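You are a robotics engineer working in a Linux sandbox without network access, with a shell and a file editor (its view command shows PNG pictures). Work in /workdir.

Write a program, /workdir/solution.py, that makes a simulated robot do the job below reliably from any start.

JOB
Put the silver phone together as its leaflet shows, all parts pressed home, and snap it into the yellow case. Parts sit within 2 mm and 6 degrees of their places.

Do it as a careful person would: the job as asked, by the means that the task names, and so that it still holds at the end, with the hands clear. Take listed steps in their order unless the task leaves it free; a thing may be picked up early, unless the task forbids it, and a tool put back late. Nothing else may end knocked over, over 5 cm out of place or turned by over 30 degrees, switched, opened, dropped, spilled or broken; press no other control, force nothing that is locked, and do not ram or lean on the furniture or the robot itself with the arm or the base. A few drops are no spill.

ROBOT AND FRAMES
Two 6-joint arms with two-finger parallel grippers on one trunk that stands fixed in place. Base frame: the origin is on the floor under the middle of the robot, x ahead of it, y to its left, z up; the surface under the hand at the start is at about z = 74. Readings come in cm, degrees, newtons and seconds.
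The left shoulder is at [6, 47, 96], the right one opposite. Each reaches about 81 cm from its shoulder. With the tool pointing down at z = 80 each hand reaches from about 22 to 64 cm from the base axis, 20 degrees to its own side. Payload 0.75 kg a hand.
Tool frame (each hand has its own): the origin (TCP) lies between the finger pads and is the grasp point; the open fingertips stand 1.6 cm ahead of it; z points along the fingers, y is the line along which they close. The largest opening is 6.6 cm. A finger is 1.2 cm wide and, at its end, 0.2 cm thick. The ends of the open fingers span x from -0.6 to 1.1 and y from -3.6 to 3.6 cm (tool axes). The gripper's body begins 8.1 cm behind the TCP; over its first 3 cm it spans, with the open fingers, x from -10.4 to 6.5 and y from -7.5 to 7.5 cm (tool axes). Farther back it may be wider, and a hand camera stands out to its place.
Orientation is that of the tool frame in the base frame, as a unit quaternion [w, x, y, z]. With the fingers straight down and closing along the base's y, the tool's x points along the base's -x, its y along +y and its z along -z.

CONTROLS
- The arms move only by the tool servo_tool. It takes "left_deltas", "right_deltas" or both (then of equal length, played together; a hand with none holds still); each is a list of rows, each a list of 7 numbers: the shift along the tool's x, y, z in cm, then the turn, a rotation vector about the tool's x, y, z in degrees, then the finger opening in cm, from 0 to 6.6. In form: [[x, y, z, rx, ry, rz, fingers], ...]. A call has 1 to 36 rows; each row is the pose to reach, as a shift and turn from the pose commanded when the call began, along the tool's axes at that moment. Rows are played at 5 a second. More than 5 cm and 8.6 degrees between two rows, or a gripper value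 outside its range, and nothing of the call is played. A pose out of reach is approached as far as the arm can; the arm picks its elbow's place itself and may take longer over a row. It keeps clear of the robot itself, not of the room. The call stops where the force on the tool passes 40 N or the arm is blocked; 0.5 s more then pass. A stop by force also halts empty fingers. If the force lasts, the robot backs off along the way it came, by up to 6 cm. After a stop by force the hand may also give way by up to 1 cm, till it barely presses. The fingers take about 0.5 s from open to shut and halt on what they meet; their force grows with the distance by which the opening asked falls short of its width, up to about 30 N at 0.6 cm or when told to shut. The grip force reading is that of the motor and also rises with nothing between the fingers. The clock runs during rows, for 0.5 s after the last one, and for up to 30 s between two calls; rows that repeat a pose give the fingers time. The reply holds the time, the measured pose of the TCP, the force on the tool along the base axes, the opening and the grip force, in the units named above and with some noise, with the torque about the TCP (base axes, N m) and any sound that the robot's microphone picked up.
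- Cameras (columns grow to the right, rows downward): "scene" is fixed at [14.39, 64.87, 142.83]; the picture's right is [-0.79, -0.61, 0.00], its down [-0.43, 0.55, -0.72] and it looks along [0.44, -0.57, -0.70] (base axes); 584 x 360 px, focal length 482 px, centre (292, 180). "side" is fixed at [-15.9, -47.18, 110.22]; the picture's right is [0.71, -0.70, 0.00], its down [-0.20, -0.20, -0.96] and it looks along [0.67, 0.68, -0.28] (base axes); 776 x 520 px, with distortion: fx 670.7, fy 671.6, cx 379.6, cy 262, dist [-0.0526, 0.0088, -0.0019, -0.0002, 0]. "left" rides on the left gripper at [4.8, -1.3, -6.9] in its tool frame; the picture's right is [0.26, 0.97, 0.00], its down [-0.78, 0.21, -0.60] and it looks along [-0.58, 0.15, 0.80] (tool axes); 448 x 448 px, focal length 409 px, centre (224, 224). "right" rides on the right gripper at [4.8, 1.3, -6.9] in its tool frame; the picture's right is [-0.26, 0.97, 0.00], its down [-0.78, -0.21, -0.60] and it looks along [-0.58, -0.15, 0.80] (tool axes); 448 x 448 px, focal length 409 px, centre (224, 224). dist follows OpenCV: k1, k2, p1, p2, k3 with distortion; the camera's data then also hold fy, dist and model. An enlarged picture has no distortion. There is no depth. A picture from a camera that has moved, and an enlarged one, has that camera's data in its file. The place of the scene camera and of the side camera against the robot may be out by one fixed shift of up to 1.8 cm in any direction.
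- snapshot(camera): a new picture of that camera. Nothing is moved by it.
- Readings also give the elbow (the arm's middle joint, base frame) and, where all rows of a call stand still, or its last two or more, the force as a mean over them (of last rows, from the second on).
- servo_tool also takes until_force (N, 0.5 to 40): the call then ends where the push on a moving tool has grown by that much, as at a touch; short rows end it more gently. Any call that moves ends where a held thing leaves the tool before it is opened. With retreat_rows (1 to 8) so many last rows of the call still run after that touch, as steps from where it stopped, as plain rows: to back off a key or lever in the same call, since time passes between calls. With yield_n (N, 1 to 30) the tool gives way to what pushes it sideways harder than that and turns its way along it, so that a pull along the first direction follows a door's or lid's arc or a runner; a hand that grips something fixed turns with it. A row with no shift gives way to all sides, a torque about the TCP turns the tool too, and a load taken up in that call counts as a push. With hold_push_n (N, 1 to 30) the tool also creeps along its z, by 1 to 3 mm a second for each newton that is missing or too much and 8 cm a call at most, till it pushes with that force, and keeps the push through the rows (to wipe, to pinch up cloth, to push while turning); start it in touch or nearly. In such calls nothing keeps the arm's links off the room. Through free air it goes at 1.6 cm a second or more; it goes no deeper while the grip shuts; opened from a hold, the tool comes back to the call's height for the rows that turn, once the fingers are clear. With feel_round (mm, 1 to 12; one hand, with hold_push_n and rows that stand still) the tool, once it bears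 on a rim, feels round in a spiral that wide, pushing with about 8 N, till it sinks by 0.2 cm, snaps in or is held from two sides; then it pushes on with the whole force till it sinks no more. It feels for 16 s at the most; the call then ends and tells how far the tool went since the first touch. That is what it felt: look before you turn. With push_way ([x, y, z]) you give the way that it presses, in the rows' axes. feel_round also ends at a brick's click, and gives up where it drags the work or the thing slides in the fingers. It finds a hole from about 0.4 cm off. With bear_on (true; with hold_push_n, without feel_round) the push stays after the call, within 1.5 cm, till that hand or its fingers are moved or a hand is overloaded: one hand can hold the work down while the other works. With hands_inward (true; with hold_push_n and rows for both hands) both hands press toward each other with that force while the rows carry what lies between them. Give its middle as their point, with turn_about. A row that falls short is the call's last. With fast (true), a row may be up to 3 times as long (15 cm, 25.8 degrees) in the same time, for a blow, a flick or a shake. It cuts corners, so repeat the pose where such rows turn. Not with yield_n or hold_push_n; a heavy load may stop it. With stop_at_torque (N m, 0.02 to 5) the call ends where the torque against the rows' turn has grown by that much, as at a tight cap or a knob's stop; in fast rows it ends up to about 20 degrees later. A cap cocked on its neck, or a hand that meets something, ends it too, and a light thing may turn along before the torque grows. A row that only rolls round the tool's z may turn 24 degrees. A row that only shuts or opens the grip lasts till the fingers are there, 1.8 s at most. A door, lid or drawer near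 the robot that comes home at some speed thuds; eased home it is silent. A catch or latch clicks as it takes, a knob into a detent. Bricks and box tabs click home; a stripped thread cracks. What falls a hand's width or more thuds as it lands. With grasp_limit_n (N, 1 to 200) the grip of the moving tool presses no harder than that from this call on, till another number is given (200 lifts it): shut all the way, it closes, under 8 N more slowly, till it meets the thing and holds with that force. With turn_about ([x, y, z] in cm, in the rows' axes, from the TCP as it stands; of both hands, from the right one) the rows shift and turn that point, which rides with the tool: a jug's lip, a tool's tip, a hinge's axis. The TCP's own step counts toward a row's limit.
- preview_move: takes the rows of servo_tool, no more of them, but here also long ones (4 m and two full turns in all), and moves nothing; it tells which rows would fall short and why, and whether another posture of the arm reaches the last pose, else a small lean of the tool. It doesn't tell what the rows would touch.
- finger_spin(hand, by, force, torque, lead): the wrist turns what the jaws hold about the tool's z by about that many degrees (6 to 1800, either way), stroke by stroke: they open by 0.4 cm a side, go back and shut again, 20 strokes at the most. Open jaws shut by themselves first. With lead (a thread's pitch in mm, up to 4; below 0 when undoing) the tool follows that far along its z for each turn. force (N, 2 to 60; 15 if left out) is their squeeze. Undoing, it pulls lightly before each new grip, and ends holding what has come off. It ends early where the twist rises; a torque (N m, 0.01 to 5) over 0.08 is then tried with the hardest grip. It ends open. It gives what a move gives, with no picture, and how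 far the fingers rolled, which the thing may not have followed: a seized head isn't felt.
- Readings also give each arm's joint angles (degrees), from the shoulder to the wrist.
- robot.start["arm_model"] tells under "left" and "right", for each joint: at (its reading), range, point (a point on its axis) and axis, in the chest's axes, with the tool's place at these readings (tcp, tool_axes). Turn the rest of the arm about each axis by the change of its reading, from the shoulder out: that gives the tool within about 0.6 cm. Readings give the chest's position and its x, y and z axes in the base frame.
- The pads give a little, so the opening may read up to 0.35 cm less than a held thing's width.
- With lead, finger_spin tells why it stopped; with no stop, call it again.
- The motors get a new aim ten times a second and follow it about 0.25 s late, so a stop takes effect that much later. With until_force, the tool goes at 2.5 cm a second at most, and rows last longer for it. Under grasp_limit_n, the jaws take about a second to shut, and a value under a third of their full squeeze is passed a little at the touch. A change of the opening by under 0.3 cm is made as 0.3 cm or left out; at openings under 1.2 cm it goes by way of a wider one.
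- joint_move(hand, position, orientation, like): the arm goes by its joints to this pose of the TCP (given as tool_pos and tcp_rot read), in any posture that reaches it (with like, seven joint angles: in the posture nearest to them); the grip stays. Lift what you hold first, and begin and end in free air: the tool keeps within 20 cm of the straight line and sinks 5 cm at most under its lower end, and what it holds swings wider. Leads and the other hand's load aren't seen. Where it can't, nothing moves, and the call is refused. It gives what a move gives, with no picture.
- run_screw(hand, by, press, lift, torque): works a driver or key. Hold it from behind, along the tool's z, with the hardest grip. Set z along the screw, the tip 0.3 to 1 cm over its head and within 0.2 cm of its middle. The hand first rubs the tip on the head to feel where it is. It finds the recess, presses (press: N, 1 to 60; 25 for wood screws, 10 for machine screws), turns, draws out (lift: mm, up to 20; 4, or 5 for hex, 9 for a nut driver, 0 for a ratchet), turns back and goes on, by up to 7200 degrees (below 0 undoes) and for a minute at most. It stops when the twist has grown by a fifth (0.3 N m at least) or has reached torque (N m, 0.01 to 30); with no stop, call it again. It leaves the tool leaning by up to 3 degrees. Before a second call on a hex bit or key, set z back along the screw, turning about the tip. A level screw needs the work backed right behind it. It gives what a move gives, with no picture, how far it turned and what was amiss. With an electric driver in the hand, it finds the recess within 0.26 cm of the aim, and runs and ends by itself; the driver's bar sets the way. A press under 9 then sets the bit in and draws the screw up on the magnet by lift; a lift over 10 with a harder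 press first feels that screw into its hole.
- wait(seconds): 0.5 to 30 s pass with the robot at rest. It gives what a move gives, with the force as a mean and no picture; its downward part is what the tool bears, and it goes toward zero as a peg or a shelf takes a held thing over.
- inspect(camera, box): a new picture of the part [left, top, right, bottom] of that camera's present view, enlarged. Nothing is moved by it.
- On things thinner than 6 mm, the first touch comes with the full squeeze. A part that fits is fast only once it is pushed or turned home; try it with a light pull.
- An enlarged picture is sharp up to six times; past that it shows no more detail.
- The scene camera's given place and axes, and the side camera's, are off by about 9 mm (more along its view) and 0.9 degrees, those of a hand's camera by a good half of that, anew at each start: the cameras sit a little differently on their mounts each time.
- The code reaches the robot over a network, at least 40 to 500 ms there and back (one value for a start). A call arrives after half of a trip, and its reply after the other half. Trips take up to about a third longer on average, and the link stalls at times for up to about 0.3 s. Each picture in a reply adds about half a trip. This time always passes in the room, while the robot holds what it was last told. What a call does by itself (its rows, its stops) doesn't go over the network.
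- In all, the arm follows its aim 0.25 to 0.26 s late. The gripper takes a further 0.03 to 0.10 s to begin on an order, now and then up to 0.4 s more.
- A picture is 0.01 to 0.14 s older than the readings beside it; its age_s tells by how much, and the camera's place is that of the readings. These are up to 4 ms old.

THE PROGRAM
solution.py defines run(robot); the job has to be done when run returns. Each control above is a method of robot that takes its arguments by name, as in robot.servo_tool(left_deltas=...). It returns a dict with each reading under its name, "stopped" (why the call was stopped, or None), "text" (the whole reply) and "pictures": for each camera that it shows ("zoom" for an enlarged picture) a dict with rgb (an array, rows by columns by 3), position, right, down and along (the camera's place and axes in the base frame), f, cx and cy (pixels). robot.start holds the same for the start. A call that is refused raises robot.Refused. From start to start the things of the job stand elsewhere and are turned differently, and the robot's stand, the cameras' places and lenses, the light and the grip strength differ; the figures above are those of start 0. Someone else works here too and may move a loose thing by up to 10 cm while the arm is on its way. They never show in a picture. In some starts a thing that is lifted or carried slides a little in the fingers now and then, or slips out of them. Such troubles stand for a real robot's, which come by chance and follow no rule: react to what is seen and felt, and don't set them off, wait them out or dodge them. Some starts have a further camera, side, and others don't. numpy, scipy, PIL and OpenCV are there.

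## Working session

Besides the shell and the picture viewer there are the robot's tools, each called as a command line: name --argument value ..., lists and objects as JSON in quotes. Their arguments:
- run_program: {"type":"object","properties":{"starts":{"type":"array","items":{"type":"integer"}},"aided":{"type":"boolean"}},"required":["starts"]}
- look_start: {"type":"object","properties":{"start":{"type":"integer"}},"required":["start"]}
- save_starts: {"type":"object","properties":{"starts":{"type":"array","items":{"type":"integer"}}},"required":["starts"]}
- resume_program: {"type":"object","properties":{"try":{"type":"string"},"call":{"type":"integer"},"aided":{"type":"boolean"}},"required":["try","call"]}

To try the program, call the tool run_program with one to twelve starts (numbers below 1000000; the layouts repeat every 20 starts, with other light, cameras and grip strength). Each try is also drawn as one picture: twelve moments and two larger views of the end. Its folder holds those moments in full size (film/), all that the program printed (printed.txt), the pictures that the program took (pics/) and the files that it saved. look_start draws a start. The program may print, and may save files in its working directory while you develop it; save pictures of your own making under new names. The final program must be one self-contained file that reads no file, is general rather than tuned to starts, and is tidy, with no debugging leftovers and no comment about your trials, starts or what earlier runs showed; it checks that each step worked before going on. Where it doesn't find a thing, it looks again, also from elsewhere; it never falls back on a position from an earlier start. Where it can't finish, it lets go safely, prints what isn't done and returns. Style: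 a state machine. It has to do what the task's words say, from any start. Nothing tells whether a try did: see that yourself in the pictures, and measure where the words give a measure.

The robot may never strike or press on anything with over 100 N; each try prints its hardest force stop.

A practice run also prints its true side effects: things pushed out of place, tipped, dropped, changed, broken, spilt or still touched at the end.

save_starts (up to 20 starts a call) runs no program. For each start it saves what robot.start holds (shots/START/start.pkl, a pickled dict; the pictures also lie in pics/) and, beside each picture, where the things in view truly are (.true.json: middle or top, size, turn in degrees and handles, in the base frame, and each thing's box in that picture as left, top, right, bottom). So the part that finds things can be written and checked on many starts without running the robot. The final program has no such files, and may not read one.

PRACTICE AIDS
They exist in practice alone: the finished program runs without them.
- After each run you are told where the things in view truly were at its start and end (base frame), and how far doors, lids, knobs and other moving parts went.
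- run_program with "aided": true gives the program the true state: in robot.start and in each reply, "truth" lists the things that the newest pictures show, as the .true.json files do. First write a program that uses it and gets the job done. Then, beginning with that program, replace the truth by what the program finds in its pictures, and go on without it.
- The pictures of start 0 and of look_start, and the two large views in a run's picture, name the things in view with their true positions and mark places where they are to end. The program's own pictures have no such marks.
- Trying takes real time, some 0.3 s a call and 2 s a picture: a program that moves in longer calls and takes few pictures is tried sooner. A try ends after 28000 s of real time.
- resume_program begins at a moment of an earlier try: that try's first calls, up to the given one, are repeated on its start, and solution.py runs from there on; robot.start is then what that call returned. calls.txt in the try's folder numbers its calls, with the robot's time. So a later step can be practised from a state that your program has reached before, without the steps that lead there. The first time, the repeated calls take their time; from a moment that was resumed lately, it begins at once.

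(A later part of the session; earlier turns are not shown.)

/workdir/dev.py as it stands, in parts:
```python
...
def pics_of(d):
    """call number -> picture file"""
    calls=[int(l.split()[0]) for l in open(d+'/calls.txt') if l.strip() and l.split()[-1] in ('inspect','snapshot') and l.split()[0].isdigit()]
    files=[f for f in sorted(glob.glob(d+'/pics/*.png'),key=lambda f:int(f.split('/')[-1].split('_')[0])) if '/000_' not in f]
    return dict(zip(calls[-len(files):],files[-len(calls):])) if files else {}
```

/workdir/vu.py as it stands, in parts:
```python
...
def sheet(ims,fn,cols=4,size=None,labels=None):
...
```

run_program --starts '[1010,1011,1012,1013,1014,1015,1016,1017,1018,1019]'

```text
start 1010: the program ran to its end; ended at 888 s after 560 calls; force stops 0; side effects: none; picture: runs/099_start1010/film.png
truly, at the start (base frame, cm): yellow phone case middle [46.7, -8.4, 74.4], turned -98.0 degrees; earpiece speaker middle [30.8, 19.6, 75.5], turned 17.0 degrees; square loudspeaker middle [35.0, -31.5, 75.5], turned -78.0 degrees; vibration motor middle [37.3, -36.5, 75.5], turned 14.0 degrees; silver phone frame middle [29.1, -7.2, 74.3], turned -106.0 degrees; green logic board middle [41.4, 11.8, 75.4], turned -73.0 degrees; steel shield lid middle [41.2, 17.5, 75.4], turned -59.0 degrees; camera module middle [39.6, 22.2, 75.5], turned -79.0 degrees; blue charging board middle [32.8, -26.5, 75.5], turned -58.0 degrees; slim red battery middle [35.8, 20.2, 74.7], turned 13.0 degrees; black touch screen middle [42.8, -28.0, 75.4], turned -69.0 degrees; square parts board middle [39.6, -29.4, 74.6], turned -66.0 degrees; square parts board middle [36.4, 15.5, 74.6], turned -73.0 degrees; blue silicone pad middle [37.0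, -63.8, 75.4], turned -88.0 degrees; open red phone middle [45.2, -63.8, 75.6], turned -93.0 degrees; smartphone leaflet middle [68.7, -10.8, 87.3], turned -110.0 degrees
truly, at the end (base frame, cm): yellow phone case middle [46.7, -8.4, 74.4], turned -98.0 degrees; earpiece speaker middle [46.2, -3.1, 74.4], turned -99.0 degrees; square loudspeaker middle [47.4, -13.8, 74.5], turned 82.0 degrees; vibration motor middle [44.2, -13.3, 74.4], turned -96.0 degrees; silver phone frame middle [46.7, -8.4, 74.5], turned -98.0 degrees; green logic board middle [47.1, -5.5, 74.4], turned -99.0 degrees; steel shield lid middle [47.0, -5.5, 74.6], turned -99.0 degrees; camera module middle [48.7, -3.5, 74.5], turned -98.0 degrees; blue charging board middle [45.7, -13.5, 74.5], turned -99.0 degrees; slim red battery middle [46.5, -9.7, 74.5], turned -98.0 degrees; black touch screen middle [46.7, -8.4, 74.9], turned -99.0 degrees; green lead middle [30.9, 45.5, 74.2]; square parts board middle [39.6, -29.4, 74.6], turned -66.0 degrees; green plug middle [42.1, 42.1, 74.5], turned -90.0 degrees; square parts board middle [36.3, 15.5, 74.6], turned -73.0 degrees; green plug middle [42.1, 48.9, 74.5], turned -90.0 degrees
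Pressed home: logic board
Pressed home: shield lid
Pressed home: earpiece
Pressed home: camera module
Pressed home: charging board
Pressed home: vibration motor
Pressed home: loudspeaker
Pressed home: battery
Pressed home: screen
Pressed home: phone
The phone is put together and in its case.

start 1011: the program ran to its end; ended at 1231 s after 659 calls; force stops 0; side effects: none; picture: runs/099_start1011/film.png
truly, at the start (base frame, cm): yellow phone case middle [43.1, 6.1, 74.4], turned -88.0 degrees; earpiece speaker middle [32.0, 32.5, 75.5], turned -17.0 degrees; square loudspeaker middle [32.2, -12.0, 75.5], turned -105.0 degrees; vibration motor middle [31.9, -17.5, 75.5], turned -13.0 degrees; silver phone frame middle [29.1, 6.1, 74.3], turned -72.0 degrees; green logic board middle [36.6, 20.1, 75.4], turned -107.0 degrees; steel shield lid middle [39.5, 24.9, 75.4], turned -93.0 degrees; camera module middle [40.6, 29.8, 75.5], turned -116.0 degrees; blue charging board middle [32.5, -6.5, 75.5], turned -85.0 degrees; slim red battery middle [30.1, 6.3, 74.7], turned 0.0 degrees; black touch screen middle [40.7, -12.4, 75.4], turned -96.0 degrees; square parts board middle [34.4, 26.0, 74.6], turned -107.0 degrees; square parts board middle [37.2, -12.2, 74.6], turned -93.0 degrees; smartphone leaflet middle [63.1, 2.2, 87.3], turned -100.0 degrees
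truly, at the end (base frame, cm): yellow phone case middle [46.7, 13.1, 74.4], turned -85.0 degrees; earpiece speaker middle [45.0, 18.1, 74.5], turned -85.0 degrees; square loudspeaker middle [48.7, 8.0, 74.5], turned 4.0 degrees; vibration motor middle [45.4, 7.8, 74.4], turned -86.0 degrees; silver phone frame middle [46.7, 13.1, 74.5], turned -85.0 degrees; green logic board middle [46.5, 16.0, 74.4], turned -85.0 degrees; steel shield lid middle [46.4, 15.9, 74.6], turned -85.0 degrees; camera module middle [47.5, 18.3, 74.5], turned -85.0 degrees; blue charging board middle [46.9, 7.9, 74.5], turned -85.0 degrees; slim red battery middle [46.8, 11.8, 74.5], turned -85.0 degrees; black touch screen middle [46.7, 13.1, 74.9], turned -85.0 degrees; square parts board middle [34.4, 26.0, 74.6], turned -107.0 degrees; blue silicone pad middle [37.0, -53.8, 75.4], turned -88.0 degrees; green lead middle [30.9, 55.5, 74.2]; green plug middle [42.2, 52.1, 74.5], turned -90.0 degrees; square parts board middle [37.2, -12.2, 74.6], turned -93.0 degrees
Pressed home: logic board
Pressed home: shield lid
Not yet in its seat: earpiece
Pressed home: earpiece
Pressed home: camera module
Pressed home: charging board
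Pressed home: vibration motor
Setback: stopped in row 6 (right hand): the held thing left the tool; the commanded pose is now the measured one
Pressed home: loudspeaker
Pressed home: battery
Pressed home: screen
Setback: the yellow case isn't where it was
Pressed home: phone
The phone is put together and in its case.

start 1012: the program ran to its end; ended at 804 s after 512 calls; force stops 0; side effects: none; picture: runs/099_start1012/film.png
truly, at the start (base frame, cm): yellow phone case middle [44.7, 6.7, 74.4], turned -85.0 degrees; earpiece speaker middle [31.2, 35.9, 75.5], turned -21.0 degrees; square loudspeaker middle [32.3, -12.4, 75.5], turned -120.0 degrees; vibration motor middle [30.6, -17.6, 75.5], turned -28.0 degrees; silver phone frame middle [32.8, 7.4, 74.3], turned -91.0 degrees; green logic board middle [34.9, 23.3, 75.4], turned -111.0 degrees; steel shield lid middle [38.2, 27.9, 75.4], turned -97.0 degrees; camera module middle [39.6, 32.7, 75.5], turned -120.0 degrees; blue charging board middle [34.0, -7.1, 75.5], turned -100.0 degrees; slim red battery middle [24.4, 14.8, 74.2], turned -143.0 degrees; black touch screen middle [40.4, -15.0, 75.4], turned -111.0 degrees; square parts board middle [37.1, -13.9, 74.6], turned -108.0 degrees; square parts board middle [33.1, 29.3, 74.6], turned -111.0 degrees; smartphone leaflet middle [67.4, 17.1, 87.3], turned -74.0 degrees; blue silicone pad middle [37.0, -48.8, 75.4], turned -88.0 degrees; open red phone middle [45.2, -48.8, 75.6], turned -93.0 degrees
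truly, at the end (base frame, cm): yellow phone case middle [44.7, 6.7, 74.4], turned -86.0 degrees; earpiece speaker middle [43.0, 11.8, 74.4], turned -85.0 degrees; square loudspeaker middle [46.6, 1.7, 74.5], turned 96.0 degrees; vibration motor middle [43.3, 1.4, 74.4], turned -86.0 degrees; silver phone frame middle [44.7, 6.7, 74.5], turned -86.0 degrees; green logic board middle [44.4, 9.6, 74.4], turned -86.0 degrees; steel shield lid middle [44.3, 9.6, 74.6], turned -86.0 degrees; camera module middle [45.5, 12.0, 74.5], turned -86.0 degrees; blue charging board middle [44.8, 1.5, 74.5], turned -86.0 degrees; slim red battery middle [44.8, 5.4, 74.5], turned -85.0 degrees; black touch screen middle [44.7, 6.7, 74.9], turned -86.0 degrees; square parts board middle [33.1, 29.4, 74.6], turned -111.0 degrees; blue silicone pad middle [37.0, -48.8, 75.4], turned -88.0 degrees; open red phone middle [45.2, -48.8, 75.6], turned -93.0 degrees; square parts board middle [37.1, -13.9, 74.6], turned -108.0 degrees; green lead middle [30.9, 60.5, 74.2]
Pressed home: logic board
Pressed home: shield lid
Pressed home: earpiece
Pressed home: camera module
Pressed home: charging board
Pressed home: vibration motor
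Pressed home: loudspeaker
Pressed home: battery
Pressed home: screen
Pressed home: phone
The phone is put together and in its case.

start 1013: the program ran to its end; ended at 855 s after 582 calls; force stops 0; side effects: none; picture: runs/099_start1013/film.png
truly, at the start (base frame, cm): yellow phone case middle [41.5, -9.7, 74.4], turned -78.0 degrees; earpiece speaker middle [30.2, 19.0, 75.5], turned -18.0 degrees; square loudspeaker middle [29.8, -29.8, 75.5], turned -113.0 degrees; vibration motor middle [28.8, -35.2, 75.5], turned -21.0 degrees; silver phone frame middle [23.7, -9.8, 74.3], turned -76.0 degrees; green logic board middle [34.6, 6.6, 75.4], turned -108.0 degrees; steel shield lid middle [37.6, 11.4, 75.4], turned -94.0 degrees; camera module middle [38.7, 16.3, 75.5], turned -117.0 degrees; blue charging board middle [30.8, -24.4, 75.5], turned -93.0 degrees; slim red battery middle [28.7, 6.5, 75.3], turned 129.0 degrees; black touch screen middle [38.1, -31.4, 75.4], turned -104.0 degrees; square parts board middle [32.5, 12.5, 74.6], turned -108.0 degrees; square parts board middle [34.7, -30.7, 74.6], turned -101.0 degrees; smartphone leaflet middle [63.2, -18.4, 87.3], turned -101.0 degrees; green plug middle [37.1, 37.1, 74.5], turned -90.0 degrees; blue silicone pad middle [32.0, -68.8, 75.4], turned -88.0 degrees
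truly, at the end (base frame, cm): yellow phone case middle [41.4, -9.7, 74.4], turned -78.0 degrees; earpiece speaker middle [39.1, -5.0, 74.4], turned -78.0 degrees; square loudspeaker middle [44.0, -14.5, 74.5], turned 102.0 degrees; vibration motor middle [40.8, -15.2, 74.4], turned -78.0 degrees; silver phone frame middle [41.4, -9.7, 74.5], turned -78.0 degrees; green logic board middle [40.8, -6.9, 74.4], turned -78.0 degrees; steel shield lid middle [40.7, -6.9, 74.6], turned -78.0 degrees; camera module middle [41.6, -4.5, 74.5], turned -78.0 degrees; blue charging board middle [42.3, -14.9, 74.5], turned -78.0 degrees; slim red battery middle [41.7, -11.0, 74.5], turned -78.0 degrees; black touch screen middle [41.4, -9.7, 74.9], turned -78.0 degrees; green lead middle [25.9, 40.5, 74.2]; square parts board middle [34.7, -30.7, 74.6], turned -101.0 degrees; green plug middle [37.1, 37.1, 74.5], turned -90.0 degrees; green plug middle [37.1, 43.9, 74.5], turned -90.0 degrees; white plug middle [36.9, 52.1, 74.4], turned -90.0 degrees
Pressed home: logic board
Pressed home: shield lid
Pressed home: earpiece
Pressed home: camera module
Pressed home: charging board
Pressed home: vibration motor
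Pressed home: loudspeaker
Pressed home: battery
Pressed home: screen
Pressed home: phone
The phone is put together and in its case.

start 1014: the program ran to its end; ended at 877 s after 621 calls; force stops 0; side effects: none; picture: runs/099_start1014/film.png
truly, at the start (base frame, cm): yellow phone case middle [57.2, 0.0, 74.4], turned 117.0 degrees; earpiece speaker middle [41.0, 25.5, 75.5], turned 3.0 degrees; square loudspeaker middle [38.3, -21.7, 75.5], turned -83.0 degrees; vibration motor middle [40.1, -26.9, 75.5], turned 9.0 degrees; silver phone frame middle [40.3, 0.9, 74.3], turned -92.0 degrees; green logic board middle [49.7, 15.5, 75.4], turned -87.0 degrees; steel shield lid middle [50.7, 21.1, 75.4], turned -73.0 degrees; camera module middle [50.0, 26.1, 75.5], turned -96.0 degrees; blue charging board middle [36.5, -16.5, 75.5], turned -63.0 degrees; slim red battery middle [35.3, 12.4, 74.5], turned 84.0 degrees; black touch screen middle [46.3, -19.0, 75.4], turned -74.0 degrees; square parts board middle [45.6, 20.3, 74.6], turned -87.0 degrees; square parts board middle [43.0, -20.1, 74.6], turned -71.0 degrees
truly, at the end (base frame, cm): yellow phone case middle [38.9, 37.5, 74.4], turned 117.0 degrees; earpiece speaker middle [42.3, 33.6, 74.4], turned 117.0 degrees; square loudspeaker middle [35.1, 41.5, 74.5], turned -62.0 degrees; vibration motor middle [38.0, 43.0, 74.4], turned 117.0 degrees; silver phone frame middle [38.9, 37.5, 74.5], turned 117.0 degrees; green logic board middle [40.2, 35.0, 74.4], turned 118.0 degrees; steel shield lid middle [40.3, 35.0, 74.6], turned 118.0 degrees; camera module middle [40.1, 32.4, 74.5], turned 118.0 degrees; blue charging board middle [36.7, 42.3, 74.5], turned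 118.0 degrees; slim red battery middle [38.3, 38.7, 74.5], turned 117.0 degrees; black touch screen middle [38.9, 37.5, 74.9], turned 117.0 degrees; green lead middle [40.9, 50.5, 74.2]; square parts board middle [43.0, -20.1, 74.6], turned -71.0 degrees; square parts board middle [45.5, 20.4, 74.6], turned -86.0 degrees; green plug middle [52.2, 47.1, 74.5], turned -90.0 degrees; blue silicone pad middle [47.0, -58.8, 75.4], turned -88.0 degrees
Pressed home: logic board
Pressed home: shield lid
Pressed home: earpiece
Pressed home: camera module
Pressed home: charging board
Pressed home: vibration motor
Pressed home: loudspeaker
Pressed home: battery
Pressed home: screen
Pressed home: phone
The phone is put together and in its case.

start 1015: the program ran to its end; ended at 796 s after 510 calls; force stops 0; side effects: none; picture: runs/099_start1015/film.png
truly, at the start (base frame, cm): yellow phone case middle [40.7, 5.9, 74.4], turned 147.0 degrees; earpiece speaker middle [30.2, 34.7, 75.5], turned -28.0 degrees; square loudspeaker middle [33.4, -13.6, 75.5], turned -124.0 degrees; vibration motor middle [31.3, -18.7, 75.5], turned -32.0 degrees; silver phone frame middle [27.6, 6.4, 74.3], turned -89.0 degrees; green logic board middle [32.3, 21.6, 75.4], turned -118.0 degrees; steel shield lid middle [36.2, 25.8, 75.4], turned -104.0 degrees; camera module middle [38.2, 30.4, 75.5], turned -127.0 degrees; blue charging board middle [35.5, -8.5, 75.5], turned -104.0 degrees; slim red battery middle [43.1, -5.8, 74.5], turned 84.0 degrees; black touch screen middle [41.3, -16.8, 75.4], turned -115.0 degrees; square parts board middle [38.0, -15.5, 74.6], turned -112.0 degrees; square parts board middle [31.3, 27.8, 74.6], turned -118.0 degrees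; smartphone leaflet middle [62.7, 9.4, 87.3], turned -94.0 degrees
truly, at the end (base frame, cm): yellow phone case middle [40.7, 6.0, 74.4], turned 147.0 degrees; earpiece speaker middle [45.7, 4.2, 74.4], turned 147.0 degrees; square loudspeaker middle [35.5, 7.5, 74.5], turned -33.0 degrees; vibration motor middle [37.3, 10.2, 74.4], turned 147.0 degrees; silver phone frame middle [40.7, 6.0, 74.5], turned 147.0 degrees; green logic board middle [43.1, 4.4, 74.4], turned 147.0 degrees; steel shield lid middle [43.2, 4.5, 74.6], turned 148.0 degrees; camera module middle [44.3, 2.1, 74.5], turned 148.0 degrees; blue charging board middle [36.5, 9.0, 74.5], turned 146.0 degrees; slim red battery middle [39.6, 6.7, 74.5], turned 147.0 degrees; black touch screen middle [40.7, 6.0, 74.9], turned 147.0 degrees; square parts board middle [31.3, 27.8, 74.6], turned -118.0 degrees; blue silicone pad middle [32.0, -53.8, 75.4], turned -88.0 degrees; green plug middle [37.2, 52.1, 74.5], turned -90.0 degrees; green lead middle [25.9, 55.5, 74.2]; square parts board middle [38.0, -15.5, 74.6], turned -112.0 degrees
Pressed home: logic board
Pressed home: shield lid
Pressed home: earpiece
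Pressed home: camera module
Pressed home: charging board
Pressed home: vibration motor
Pressed home: loudspeaker
Pressed home: battery
Pressed home: screen
Pressed home: phone
The phone is put together and in its case.

start 1016: the program ran to its end; ended at 864 s after 595 calls; force stops 0; side effects: none; picture: runs/099_start1016/film.png
truly, at the start (base frame, cm): yellow phone case middle [55.4, 8.6, 74.4], turned 117.0 degrees; earpiece speaker middle [46.4, 36.2, 75.5], turned -7.0 degrees; square loudspeaker middle [42.0, -11.9, 75.5], turned -124.0 degrees; vibration motor middle [39.9, -17.0, 75.5], turned -32.0 degrees; silver phone frame middle [39.2, 12.2, 74.3], turned -79.0 degrees; green logic board middle [53.2, 24.8, 75.4], turned -97.0 degrees; steel shield lid middle [55.2, 30.1, 75.4], turned -83.0 degrees; camera module middle [55.4, 35.2, 75.5], turned -106.0 degrees; blue charging board middle [44.0, -6.8, 75.5], turned -104.0 degrees; slim red battery middle [58.7, 7.5, 75.0], turned -2.0 degrees; black touch screen middle [49.8, -15.2, 75.4], turned -115.0 degrees; square parts board middle [46.6, -13.8, 74.6], turned -112.0 degrees; square parts board middle [50.0, 30.3, 74.6], turned -97.0 degrees
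truly, at the end (base frame, cm): yellow phone case middle [39.7, 13.4, 74.4], turned 115.0 degrees; earpiece speaker middle [43.0, 9.2, 74.4], turned 115.0 degrees; square loudspeaker middle [36.1, 17.4, 74.5], turned -65.0 degrees; vibration motor middle [39.1, 18.8, 74.4], turned 116.0 degrees; silver phone frame middle [39.7, 13.4, 74.5], turned 115.0 degrees; green logic board middle [40.9, 10.8, 74.4], turned 115.0 degrees; steel shield lid middle [41.0, 10.8, 74.6], turned 115.0 degrees; camera module middle [40.7, 8.2, 74.5], turned 115.0 degrees; blue charging board middle [37.7, 18.2, 74.5], turned 118.0 degrees; slim red battery middle [39.2, 14.6, 74.5], turned 115.0 degrees; black touch screen middle [39.7, 13.4, 74.9], turned 115.0 degrees; square parts board middle [50.0, 30.3, 74.6], turned -97.0 degrees; blue silicone pad middle [47.0, -48.8, 75.4], turned -88.0 degrees; square parts board middle [46.6, -13.8, 74.6], turned -112.0 degrees; green lead middle [40.9, 60.5, 74.2]; open red phone middle [55.2, -48.8, 75.6], turned -93.0 degrees
Pressed home: logic board
Pressed home: shield lid
Pressed home: earpiece
Pressed home: camera module
Pressed home: charging board
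Pressed home: vibration motor
Pressed home: loudspeaker
Pressed home: battery
Pressed home: screen
Pressed home: phone
The phone is put together and in its case.

start 1017: the program ran to its end; ended at 811 s after 503 calls; force stops 0; side effects: none; picture: runs/099_start1017/film.png
truly, at the start (base frame, cm): yellow phone case middle [44.3, -5.9, 74.4], turned -74.0 degrees; earpiece speaker middle [38.1, 19.7, 75.5], turned -9.0 degrees; square loudspeaker middle [30.6, -25.3, 75.5], turned -110.0 degrees; vibration motor middle [29.9, -30.8, 75.5], turned -18.0 degrees; silver phone frame middle [34.5, -7.9, 74.3], turned -88.0 degrees; green logic board middle [44.4, 8.1, 75.4], turned -99.0 degrees; steel shield lid middle [46.6, 13.3, 75.4], turned -85.0 degrees; camera module middle [47.0, 18.3, 75.5], turned -108.0 degrees; blue charging board middle [31.4, -19.9, 75.5], turned -90.0 degrees; slim red battery middle [34.9, 25.7, 74.5], turned -136.0 degrees; black touch screen middle [39.1, -26.5, 75.4], turned -101.0 degrees; square parts board middle [41.4, 13.6, 74.6], turned -99.0 degrees; square parts board middle [35.6, -26.0, 74.6], turned -98.0 degrees; smartphone leaflet middle [72.7, -12.3, 87.3], turned -73.0 degrees
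truly, at the end (base frame, cm): yellow phone case middle [44.2, -5.9, 74.4], turned -74.0 degrees; earpiece speaker middle [41.6, -1.3, 74.4], turned -74.0 degrees; square loudspeaker middle [47.1, -10.5, 74.5], turned 106.0 degrees; vibration motor middle [44.0, -11.4, 74.5], turned -75.0 degrees; silver phone frame middle [44.2, -5.9, 74.5], turned -74.0 degrees; green logic board middle [43.4, -3.1, 74.4], turned -74.0 degrees; steel shield lid middle [43.3, -3.2, 74.6], turned -74.0 degrees; camera module middle [44.0, -0.6, 74.5], turned -74.0 degrees; blue charging board middle [45.5, -11.0, 74.5], turned -74.0 degrees; slim red battery middle [44.6, -7.2, 74.5], turned -74.0 degrees; black touch screen middle [44.2, -5.9, 74.9], turned -74.0 degrees; square parts board middle [35.6, -26.0, 74.6], turned -98.0 degrees; green lead middle [35.9, 45.5, 74.2]; green plug middle [47.1, 42.1, 74.5], turned -90.0 degrees; square parts board middle [41.4, 13.7, 74.6], turned -99.0 degrees; green plug middle [47.1, 48.9, 74.5], turned -90.0 degrees
Pressed home: logic board
Pressed home: shield lid
Pressed home: earpiece
Pressed home: camera module
Pressed home: charging board
Pressed home: vibration motor
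Pressed home: loudspeaker
Pressed home: battery
Pressed home: screen
Pressed home: phone
The phone is put together and in its case.

start 1018: the program ran to its end; ended at 964 s after 556 calls; force stops 0; side effects: none; picture: runs/099_start1018/film.png
truly, at the start (base frame, cm): yellow phone case middle [51.1, 1.8, 74.4], turned -87.0 degrees; earpiece speaker middle [37.1, 32.4, 75.5], turned -32.0 degrees; square loudspeaker middle [32.9, -17.5, 75.5], turned -102.0 degrees; vibration motor middle [33.0, -23.0, 75.5], turned -10.0 degrees; silver phone frame middle [38.4, 0.6, 74.3], turned -78.0 degrees; green logic board middle [38.3, 19.3, 75.4], turned -122.0 degrees; steel shield lid middle [42.4, 23.2, 75.4], turned -108.0 degrees; camera module middle [44.7, 27.6, 75.5], turned -131.0 degrees; blue charging board middle [32.9, -12.0, 75.5], turned -82.0 degrees; slim red battery middle [50.0, 31.0, 74.5], turned 169.0 degrees; black touch screen middle [41.4, -17.4, 75.4], turned -93.0 degrees; square parts board middle [37.7, 25.5, 74.6], turned -122.0 degrees; square parts board middle [37.9, -17.4, 74.6], turned -90.0 degrees; smartphone leaflet middle [68.9, 2.8, 87.3], turned -98.0 degrees
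truly, at the end (base frame, cm): yellow phone case middle [50.4, 36.4, 74.4], turned -47.0 degrees; earpiece speaker middle [46.0, 39.3, 74.4], turned -47.0 degrees; square loudspeaker middle [55.1, 33.6, 74.5], turned 133.0 degrees; vibration motor middle [52.7, 31.4, 74.4], turned -45.0 degrees; silver phone frame middle [50.4, 36.4, 74.5], turned -47.0 degrees; green logic board middle [48.4, 38.5, 74.4], turned -46.0 degrees; steel shield lid middle [48.3, 38.5, 74.6], turned -47.0 degrees; camera module middle [47.8, 41.0, 74.5], turned -47.0 degrees; blue charging board middle [53.8, 32.5, 74.5], turned -47.0 degrees; slim red battery middle [51.3, 35.5, 74.5], turned -47.0 degrees; black touch screen middle [50.4, 36.4, 74.9], turned -47.0 degrees; square parts board middle [37.7, 25.6, 74.6], turned -122.0 degrees; square parts board middle [37.9, -17.4, 74.6], turned -90.0 degrees; green lead middle [35.9, 55.5, 74.2]; blue silicone pad middle [42.0, -53.8, 75.4], turned -88.0 degrees; green plug middle [47.2, 52.1, 74.5], turned -90.0 degrees
Pressed home: logic board
Pressed home: shield lid
Pressed home: earpiece
Pressed home: camera module
Pressed home: charging board
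Pressed home: vibration motor
Pressed home: loudspeaker
Pressed home: battery
Pressed home: screen
Pressed home: phone
The phone is put together and in its case.

start 1019: the program ran to its end; ended at 758 s after 527 calls; force stops 0; side effects: none; picture: runs/099_start1019/film.png
truly, at the start (base frame, cm): yellow phone case middle [43.3, -4.7, 74.4], turned -78.0 degrees; earpiece speaker middle [35.1, 21.2, 75.5], turned -9.0 degrees; square loudspeaker middle [38.3, -28.0, 75.5], turned -106.0 degrees; vibration motor middle [38.0, -33.5, 75.5], turned -14.0 degrees; silver phone frame middle [29.4, -3.4, 74.3], turned -125.0 degrees; green logic board middle [41.5, 9.6, 75.4], turned -99.0 degrees; steel shield lid middle [43.7, 14.9, 75.4], turned -85.0 degrees; camera module middle [44.0, 19.9, 75.5], turned -108.0 degrees; blue charging board middle [38.7, -22.5, 75.5], turned -86.0 degrees; slim red battery middle [26.8, 0.8, 74.6], turned -108.0 degrees; black touch screen middle [46.8, -28.6, 75.4], turned -97.0 degrees; square parts board middle [43.3, -28.3, 74.6], turned -94.0 degrees; square parts board middle [38.5, 15.2, 74.6], turned -99.0 degrees; smartphone leaflet middle [67.8, 3.0, 87.3], turned -79.0 degrees; open red phone middle [45.2, -63.8, 75.6], turned -93.0 degrees; blue silicone pad middle [37.0, -63.8, 75.4], turned -88.0 degrees
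truly, at the end (base frame, cm): yellow phone case middle [43.1, -4.7, 74.4], turned -78.0 degrees; earpiece speaker middle [40.8, 0.1, 74.5], turned -78.0 degrees; square loudspeaker middle [45.7, -9.5, 74.5], turned 102.0 degrees; vibration motor middle [42.5, -10.2, 74.4], turned -78.0 degrees; silver phone frame middle [43.1, -4.7, 74.5], turned -78.0 degrees; green logic board middle [42.5, -1.9, 74.4], turned -78.0 degrees; steel shield lid middle [42.4, -1.9, 74.6], turned -78.0 degrees; camera module middle [43.3, 0.6, 74.5], turned -78.0 degrees; blue charging board middle [44.0, -9.9, 74.5], turned -77.0 degrees; slim red battery middle [43.4, -6.0, 74.5], turned -78.0 degrees; black touch screen middle [43.1, -4.7, 74.9], turned -78.0 degrees; green lead middle [30.9, 45.5, 74.2]; green plug middle [42.1, 42.1, 74.5], turned -90.0 degrees; square parts board middle [43.3, -28.3, 74.6], turned -94.0 degrees; green plug middle [42.1, 48.9, 74.5], turned -90.0 degrees; square parts board middle [38.5, 15.2, 74.6], turned -99.0 degrees
Setback: the battery isn't where it was
Pressed home: logic board
Pressed home: shield lid
Not yet in its seat: earpiece
Pressed home: earpiece
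Pressed home: camera module
Pressed home: charging board
Pressed home: vibration motor
Pressed home: loudspeaker
Pressed home: battery
Pressed home: screen
Pressed home: phone
The phone is put together and in its case.
```

```bash
cd /workdir; cat runs/099_start1011/printed.txt; ls runs/099_start1011/pics | wc -l; ls runs/099_start1011/pics | sed -n '1,6p'; cat dev.py | head -80; grep -n "pics_of" *.py | head; awk 'NR>=395 && NR<=500' runs/099_start1011/calls.txt | tr '\n' ';'
```

```text
Pressed home: logic board
Pressed home: shield lid
Not yet in its seat: earpiece
Pressed home: earpiece
Pressed home: camera module
Pressed home: charging board
Pressed home: vibration motor
Setback: stopped in row 6 (right hand): the held thing left the tool; the commanded pose is now the measured one
Pressed home: loudspeaker
Pressed home: battery
Pressed home: screen
Setback: the yellow case isn't where it was
Pressed home: phone
The phone is put together and in its case.
382
000_left.json
000_left.png
000_right.json
000_right.png
000_scene.json
000_scene.png
import glob,pickle,sys
for _f in sorted(glob.glob('/workdir/src/[a-w]_*.py')): exec(compile(open(_f).read(),_f,'exec'))
from vu import sheet
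def draw(pic,shape,T,found=None,crop=True,size=None,r=1):
    im=pic.rgb.astype(np.uint8).copy()
    im[pic.clear==0]=im[pic.clear==0]//2+np.array([0,0,60],np.uint8)
    P,vis=shape.seen_from(inv(T)[:3,3]); px=pic.project(carry(T,P))
    x0=y0=0; k=1
    if crop:
        lo=np.maximum(px.min(0)-25,0).astype(int); hi=np.minimum(px.max(0)+25,im.shape[1::-1]).astype(int)
        if (hi-lo).min()>10: im=im[lo[1]:hi[1],lo[0]:hi[0]]; px=px-lo
    if size:
        k=size/max(im.shape[:2]); im=cv2.resize(im,None,fx=k,fy=k,interpolation=cv2.INTER_CUBIC if k>1 else cv2.INTER_AREA); px=(px+.5)*k-.5
    im=np.ascontiguousarray(im)
    for j in np.flatnonzero(vis):
        c=(255,0,255) if found is None else (0,255,255) if np.isnan(found[j]) else (0,255,0) if found[j]>.5 else (255,0,0)
        cv2.circle(im,tuple(np.round(px[j].clip(-9999,9999)*16).astype(int).tolist()),int(r*16),c,-1,cv2.LINE_AA,4)
    return im
def truthT(t): return flat(t['centre'][0],t['centre'][1],t['foot_top_z'][0],t['yaw'])
def ortho(pic,T,z,half,cell,grid=1.0):
    v,c=from_above(pic,T@pose((0,0,z)),half,cell); v=np.ascontiguousarray(v[::-1].astype(np.uint8)); n=len(v)
    for k in range(-int(half/grid),int(half/grid)+1):
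        p=int(round(n//2+k*grid/cell))
        for j in range(-int(half/grid),int(half/grid)+1):
            q=int(round(n//2+j*grid/cell)); cv2.drawMarker(v,(p,q),(255,0,0) if k and j else (0,255,0),cv2.MARKER_CROSS,5,1)
    return v
def Q(q): return Rotation.from_quat([q[1],q[2],q[3],q[0]]).as_matrix()
import json,time
np.set_printoptions(precision=2,suppress=True,linewidth=200)
def loadpic(fn):
    d=json.load(open(fn[:-4]+'.json')); d['rgb']=cv2.imread(fn)[:,:,::-1]; return d
def truth_of(n):
    out={}
    for f in glob.glob(f'/workdir/shots/{n%20}/pics/*.true.json'):
        d=json.load(open(f))
        for t in (d if isinstance(d,list) else d['things']):
            if 'yaw' in t: out[t['name'],round(t['centre'][1]/20) if 'square parts' in t['name'] else 0]=t
    return list(out.values())
def offline(n,run='022'):
    class R: start=pickle.load(open(f'/workdir/shots/{n}/start.pkl','rb'))
    A={s:Arm(R,s) for s in ('left','right')}
    P=[A[f.split('_')[-1][:-4]].adopt(Picture(loadpic(f))) for f in sorted(glob.glob(f'/workdir/runs/{run}_start{n}/pics/*.png')) if f.split('_')[-1][:-4] in A]
    return R,A,P
def pics_of(d):
    """call number -> picture file"""
    calls=[int(l.split()[0]) for l in open(d+'/calls.txt') if l.strip() and l.split()[-1] in ('inspect','snapshot') and l.split()[0].isdigit()]
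    files=[f for f in sorted(glob.glob(d+'/pics/*.png'),key=lambda f:int(f.split('/')[-1].split('_')[0])) if '/000_' not in f]
    return dict(zip(calls[-len(files):],files[-len(calls):])) if files else {}
dev.py:44:def pics_of(d):
t52.py:10:    ck=None; seen=set(); PF=pics_of(d)
t53.py:15:    ck=None; seen=set(); PF=pics_of(d)
t59.py:4:pics=pics_of('runs/079_start105'); IM=[];LB=[]
395 725.2 s servo_tool;396 727.0 s servo_tool;397 727.5 s inspect;398 733.0 s servo_tool;399 736.6 s servo_tool;400 737.0 s inspect;401 740.1 s servo_tool;402 741.9 s servo_tool;403 743.7 s servo_tool;404 746.2 s servo_tool;405 747.9 s servo_tool;406 749.6 s servo_tool;407 751.6 s servo_tool;408 752.1 s inspect;409 757.5 s servo_tool;410 759.5 s servo_tool;411 760.0 s inspect;412 765.6 s servo_tool;413 767.4 s servo_tool;414 767.8 s inspect;415 770.0 s servo_tool;416 770.4 s inspect;417 772.7 s servo_tool;418 774.5 s servo_tool;419 776.2 s servo_tool;420 778.0 s servo_tool;421 778.5 s inspect;422 780.3 s servo_tool;423 782.2 s servo_tool;424 784.0 s servo_tool;425 785.8 s servo_tool;426 786.3 s inspect;427 791.6 s servo_tool;428 794.2 s servo_tool;429 795.6 s servo_tool;430 796.8 s joint_move;431 801.8 s servo_tool;432 803.0 s servo_tool;433 807.4 s servo_tool;434 807.9 s snapshot;435 808.9 s inspect;436 809.7 s inspect;437 810.6 s inspect;438 811.4 s inspect;439 812.5 s inspect;440 816.9 s servo_tool;441 817.4 s inspect;442 819.5 s servo_tool;443 819.9 s inspect;444 822.4 s servo_tool;445 824.2 s servo_tool;446 824.6 s inspect;447 826.7 s servo_tool;448 828.7 s servo_tool;449 830.0 s servo_tool;450 832.0 s servo_tool;451 834.0 s servo_tool;452 836.2 s servo_tool;453 838.2 s servo_tool;454 841.1 s servo_tool;455 841.5 s inspect;456 843.5 s servo_tool;457 845.3 s servo_tool;458 845.7 s inspect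;459 848.6 s servo_tool;460 853.6 s servo_tool;461 855.3 s servo_tool;462 857.9 s servo_tool;463 862.9 s servo_tool;464 865.9 s servo_tool;465 868.3 s servo_tool;466 868.7 s inspect;467 872.0 s servo_tool;468 873.7 s servo_tool;469 874.2 s inspect;470 876.1 s servo_tool;471 877.9 s servo_tool;472 879.6 s servo_tool;473 880.1 s inspect;474 882.2 s servo_tool;475 883.9 s servo_tool;476 885.7 s servo_tool;477 886.2 s inspect;478 888.0 s servo_tool;479 889.8 s servo_tool;480 891.6 s servo_tool;481 893.5 s servo_tool;482 894.0 s inspect;483 896.6 s servo_tool;484 898.3 s servo_tool;485 899.7 s servo_tool;486 901.7 s servo_tool;487 903.9 s servo_tool;488 908.9 s servo_tool;489 910.0 s servo_tool;490 912.4 s servo_tool;491 917.4 s servo_tool;492 920.8 s servo_tool;493 921.2 s inspect;494 924.5 s servo_tool;495 925.0 s snapshot;496 927.3 s servo_tool;497 927.7 s inspect;498 929.8 s servo_tool;499 931.6 s servo_tool;500 932.1 s inspect;
```

View /workdir/runs/099_start1011/film.png

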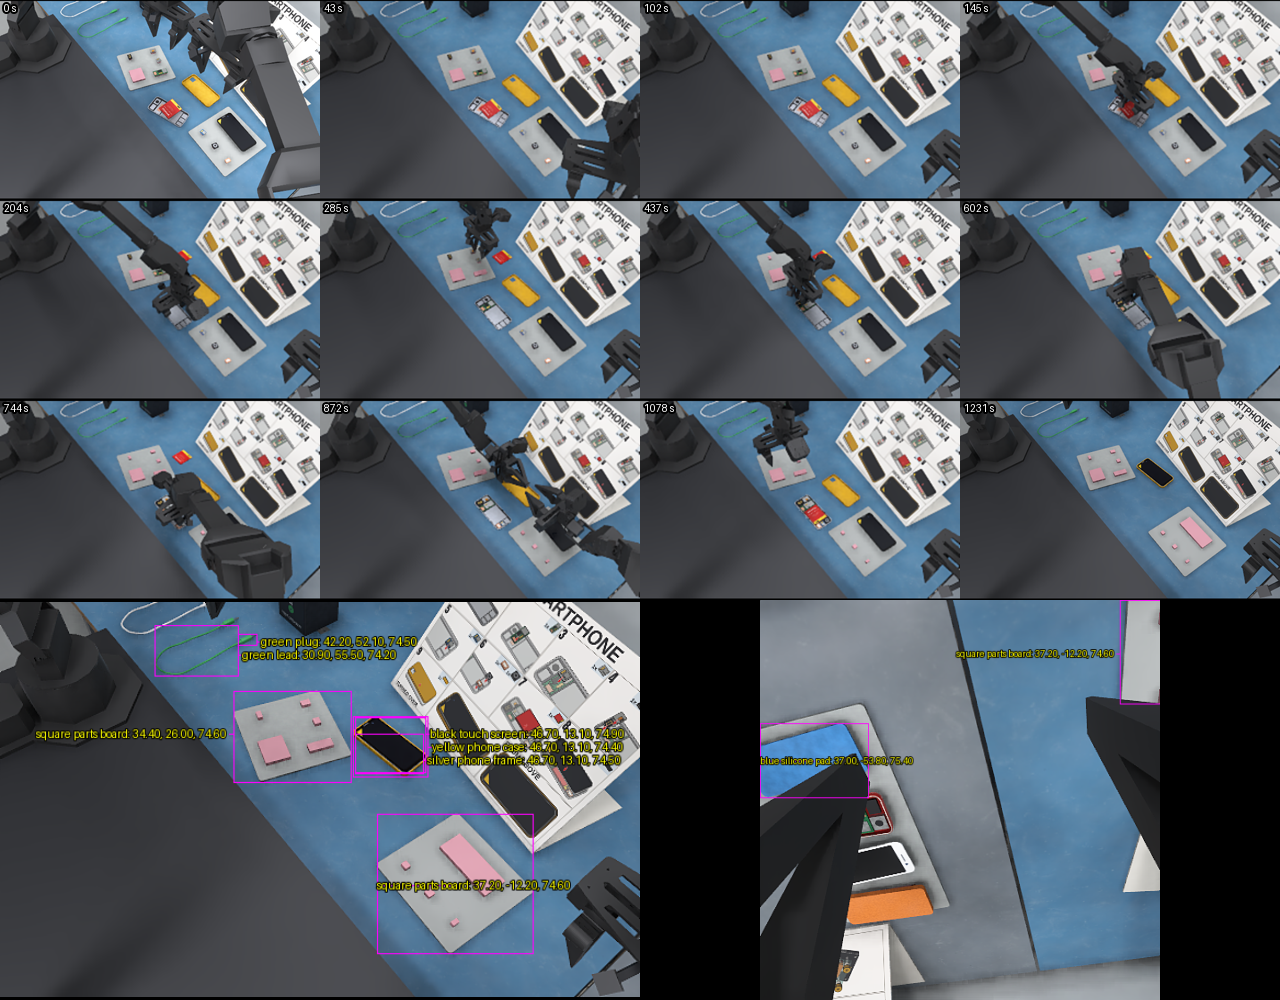

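```bash
cd /workdir && cat t53.py; ls -d runs/0[7-9]*/ | tr '\n' ' '; grep -l "see speaker" runs/0[7-9]*/log.txt | wc -l; grep -h "clasp.*width 1.6[04] " runs/0[7-9]*/log.txt | awk '{print $5,$7,$9}' | sort | uniq -c | head -50
```

```text
# per-outline hit rates of a part in stored pictures: t53.py key [kind to draw]
from dev import *
import dev,re,os
KEY=sys.argv[1]; IM=[];LB=[]; rows=[]
def variants(th):
    o=th.outlines; V={'now':o}
    if KEY=='shield':
        V['nofoot']=[o[0],replace(o[1],foot=None),o[2]]
        V['nofoot0']=[replace(o[0],foot=None),replace(o[1],foot=None),o[2]]
    for k,x in enumerate(o):
        if x.contrast!='any': V[f'any{k}']=[replace(y,contrast='any') if y is x else y for y in o]
        if x.foot is not None: V[f'nofoot{k}']=[replace(y,foot=None) if y is x else y for y in o]
    return V
for d in sorted(glob.glob('runs/073_*')+glob.glob('runs/071_*')):
    ck=None; seen=set(); PF=pics_of(d)
    for l in open(d+'/log.txt'):
        m=re.match(r'\[(\d+)\] t=\d+ (\w+) (\w+)',l)
        if m: ck,st,key=int(m[1]),m[2],m[3]; continue
        m=re.match(r'  \[(\d+)\] (see \w+|held) ',l)
        if not m or key!=KEY: continue
        kind={('CHECK','see '+KEY):'pocket',('LOWER','held'):'held',('GRASP','see '+KEY):'riser'}.get((st,m[2]))
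        if not kind or (kind,ck) in seen or sum(k==kind for k,_ in seen)>1: continue
        seen.add((kind,ck)); n=int(m[1])
        if n not in PF or not os.path.exists(f'{d}/ck_{ck}.pkl'): continue
        job,_,_=pickle.load(open(f'{d}/ck_{ck}.pkl','rb'))
        if job.plan.thing.key!=KEY or job.steps[0].face_down: continue
        p=Picture(loadpic(PF[n]))
        mm=re.search(r'\((\S+),(\S+),(\S+)\) yaw (\S+) tilt (\S+)',l); T=flat(*map(float,mm.groups()[:4]))
        if float(mm[5])>5: continue
        th=[t for t in make_parts(job.bench.frame) if t.key==KEY][0]
        best=None
        for a in job.bench.arms:
            q=a.solve(p.given@inv(a.given_mount),a.home); p.arm,p.q=a,q
            C=inv(camera_of(p))@T; e=norm(p.project(C[:3,3])-224)+1e3*abs(yaw_of(inv(a.given_mount@np.eye(4))@np.eye(4))*0)+1e3*(abs(q[0])>100)+(0 if a is job.arm else 60)
            if best is None or e<best[0]: best=(e,a,q)
        _,p.arm,p.q=best
        if kind=='held': cover_fingers(p,p.arm.mount,job.arm.opening)
        out=[]; V=variants(th)
        for k,o in V.items():
            th.shape=Shape(o,th.spacing,th.blocks)
            fs=hunt(p,th,T,.5,3,(0,),(.3,.3,.07,4,4,3),1)+[refine(p,th.shape,inv(camera_of(p))@T,(.3,.3,.07,4,4,3),.2)]
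            g=max(fs,key=lambda f:f.merit); out.append((g.score,*between(T,camera_of(p)@g.T)[[0,1,3,4]]))
            if k=='now' and kind in sys.argv[2:]: IM.append(draw(p,th.shape,g.T,g.found,True,400)); LB.append(f'{d[5:]} {n} {g.score:.2f}')
        rows.append((kind,d[5:],n,np.array(out)))
for kind in ('pocket','held','riser'):
    R=[r for r in rows if r[0]==kind]
    if not R: continue
    A=np.array([r[3] for r in R]); print(KEY,kind,len(R))
    for j,k in enumerate(V): print('  ',k.ljust(9),np.sort(A[:,j,0])[:5],'mean %.2f'%A[:,j,0].mean(),'dev',np.median(np.abs(A[:,j,1:]),axis=0))
if IM: sheet(IM[:12],'v/a.jpg',4,400,LB[:12])
runs/070_start67/ runs/071_start74/ runs/071_start75/ runs/071_start76/ runs/071_start78/ runs/071_start80/ runs/071_start82/ runs/072_start82/ runs/073_start83/ runs/073_start84/ runs/073_start85/ runs/073_start86/ runs/073_start87/ runs/073_start88/ runs/073_start89/ runs/073_start90/ runs/073_start91/ runs/073_start92/ runs/074_start100/ runs/074_start101/ runs/074_start102/ runs/074_start93/ runs/074_start94/ runs/074_start95/ runs/074_start96/ runs/074_start97/ runs/074_start98/ runs/074_start99/ runs/075_start103/ runs/075_start105/ runs/075_start108/ runs/075_start109/ runs/075_start112/ runs/075_start117/ runs/076_start109/ runs/077_start112/ runs/078_start103/ runs/079_start105/ runs/080_start103/ runs/081_start109/ runs/082_start118/ runs/082_start119/ runs/082_start120/ runs/082_start121/ runs/082_start122/ runs/082_start123/ runs/082_start124/ runs/082_start125/ runs/082_start126/ runs/082_start127/ runs/083_start122/ runs/084_start122/ runs/085_start122/ runs/086_start122/ runs/087_start122/ runs/088_start122/ runs/089_start122/ runs/090_start1000/ runs/090_start1001/ runs/090_start1002/ runs/090_start1003/ runs/090_start1004/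 runs/090_start1005/ runs/090_start1006/ runs/090_start1007/ runs/090_start1008/ runs/090_start1009/ runs/091_start1007/ runs/092_start1007/ runs/093_start1007/ runs/094_start1007/ runs/095_start1007/ runs/096_start1007/ runs/097_start1007/ runs/098_start101/ runs/098_start103/ runs/098_start106/ runs/098_start108/ runs/099_start1010/ runs/099_start1011/ runs/099_start1012/ runs/099_start1013/ runs/099_start1014/ runs/099_start1015/ runs/099_start1016/ runs/099_start1017/ runs/099_start1018/ runs/099_start1019/ 50
      1 1.60 1.53 9.4
      1 1.60 1.54 8.8
      1 1.60 1.54 9.0
      1 1.60 1.54 9.1
      1 1.60 1.54 9.3
      1 1.60 1.55 9.1
      1 1.60 1.56 8.3
      1 1.60 1.56 8.6
      1 1.60 1.56 9.4
      1 1.64 1.56 7.7
      1 1.64 1.56 8.6
      1 1.64 1.56 8.9
      1 1.64 1.56 9.1
      1 1.64 1.57 8.1
      1 1.64 1.57 8.6
      2 1.64 1.57 8.7
      1 1.64 1.57 9.1
      3 1.64 1.58 7.9
      1 1.64 1.58 8.0
      1 1.64 1.58 8.1
      1 1.64 1.58 8.3
      1 1.64 1.58 8.4
      2 1.64 1.58 8.5
      1 1.64 1.58 8.6
      3 1.64 1.58 8.7
      1 1.64 1.58 8.9
      2 1.64 1.58 9.0
      2 1.64 1.58 9.1
      1 1.64 1.58 9.3
      1 1.64 1.58 9.5
      1 1.64 1.59 7.7
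      1 1.64 1.59 7.9
      1 1.64 1.59 8.0
      1 1.64 1.59 8.2
      1 1.64 1.59 8.9
      2 1.64 1.6 8.4
      1 1.64 1.6 8.5
      1 1.64 1.6 8.6
      1 1.64 1.6 9.0
      1 1.64 1.6 9.2
```

```bash
cd /workdir && python3 - <<'E'
from dev import *
PF=pics_of('runs/099_start1011')
cs=[c for c in PF if 408<=c<=520]
ims=[cv2.resize(cv2.imread(PF[c])[:,:,::-1],(300,300)) for c in cs[:25]]
sheet(ims,'v/a.jpg',5,300,[str(c) for c in cs[:25]])
E
```

```text
(no output)
```

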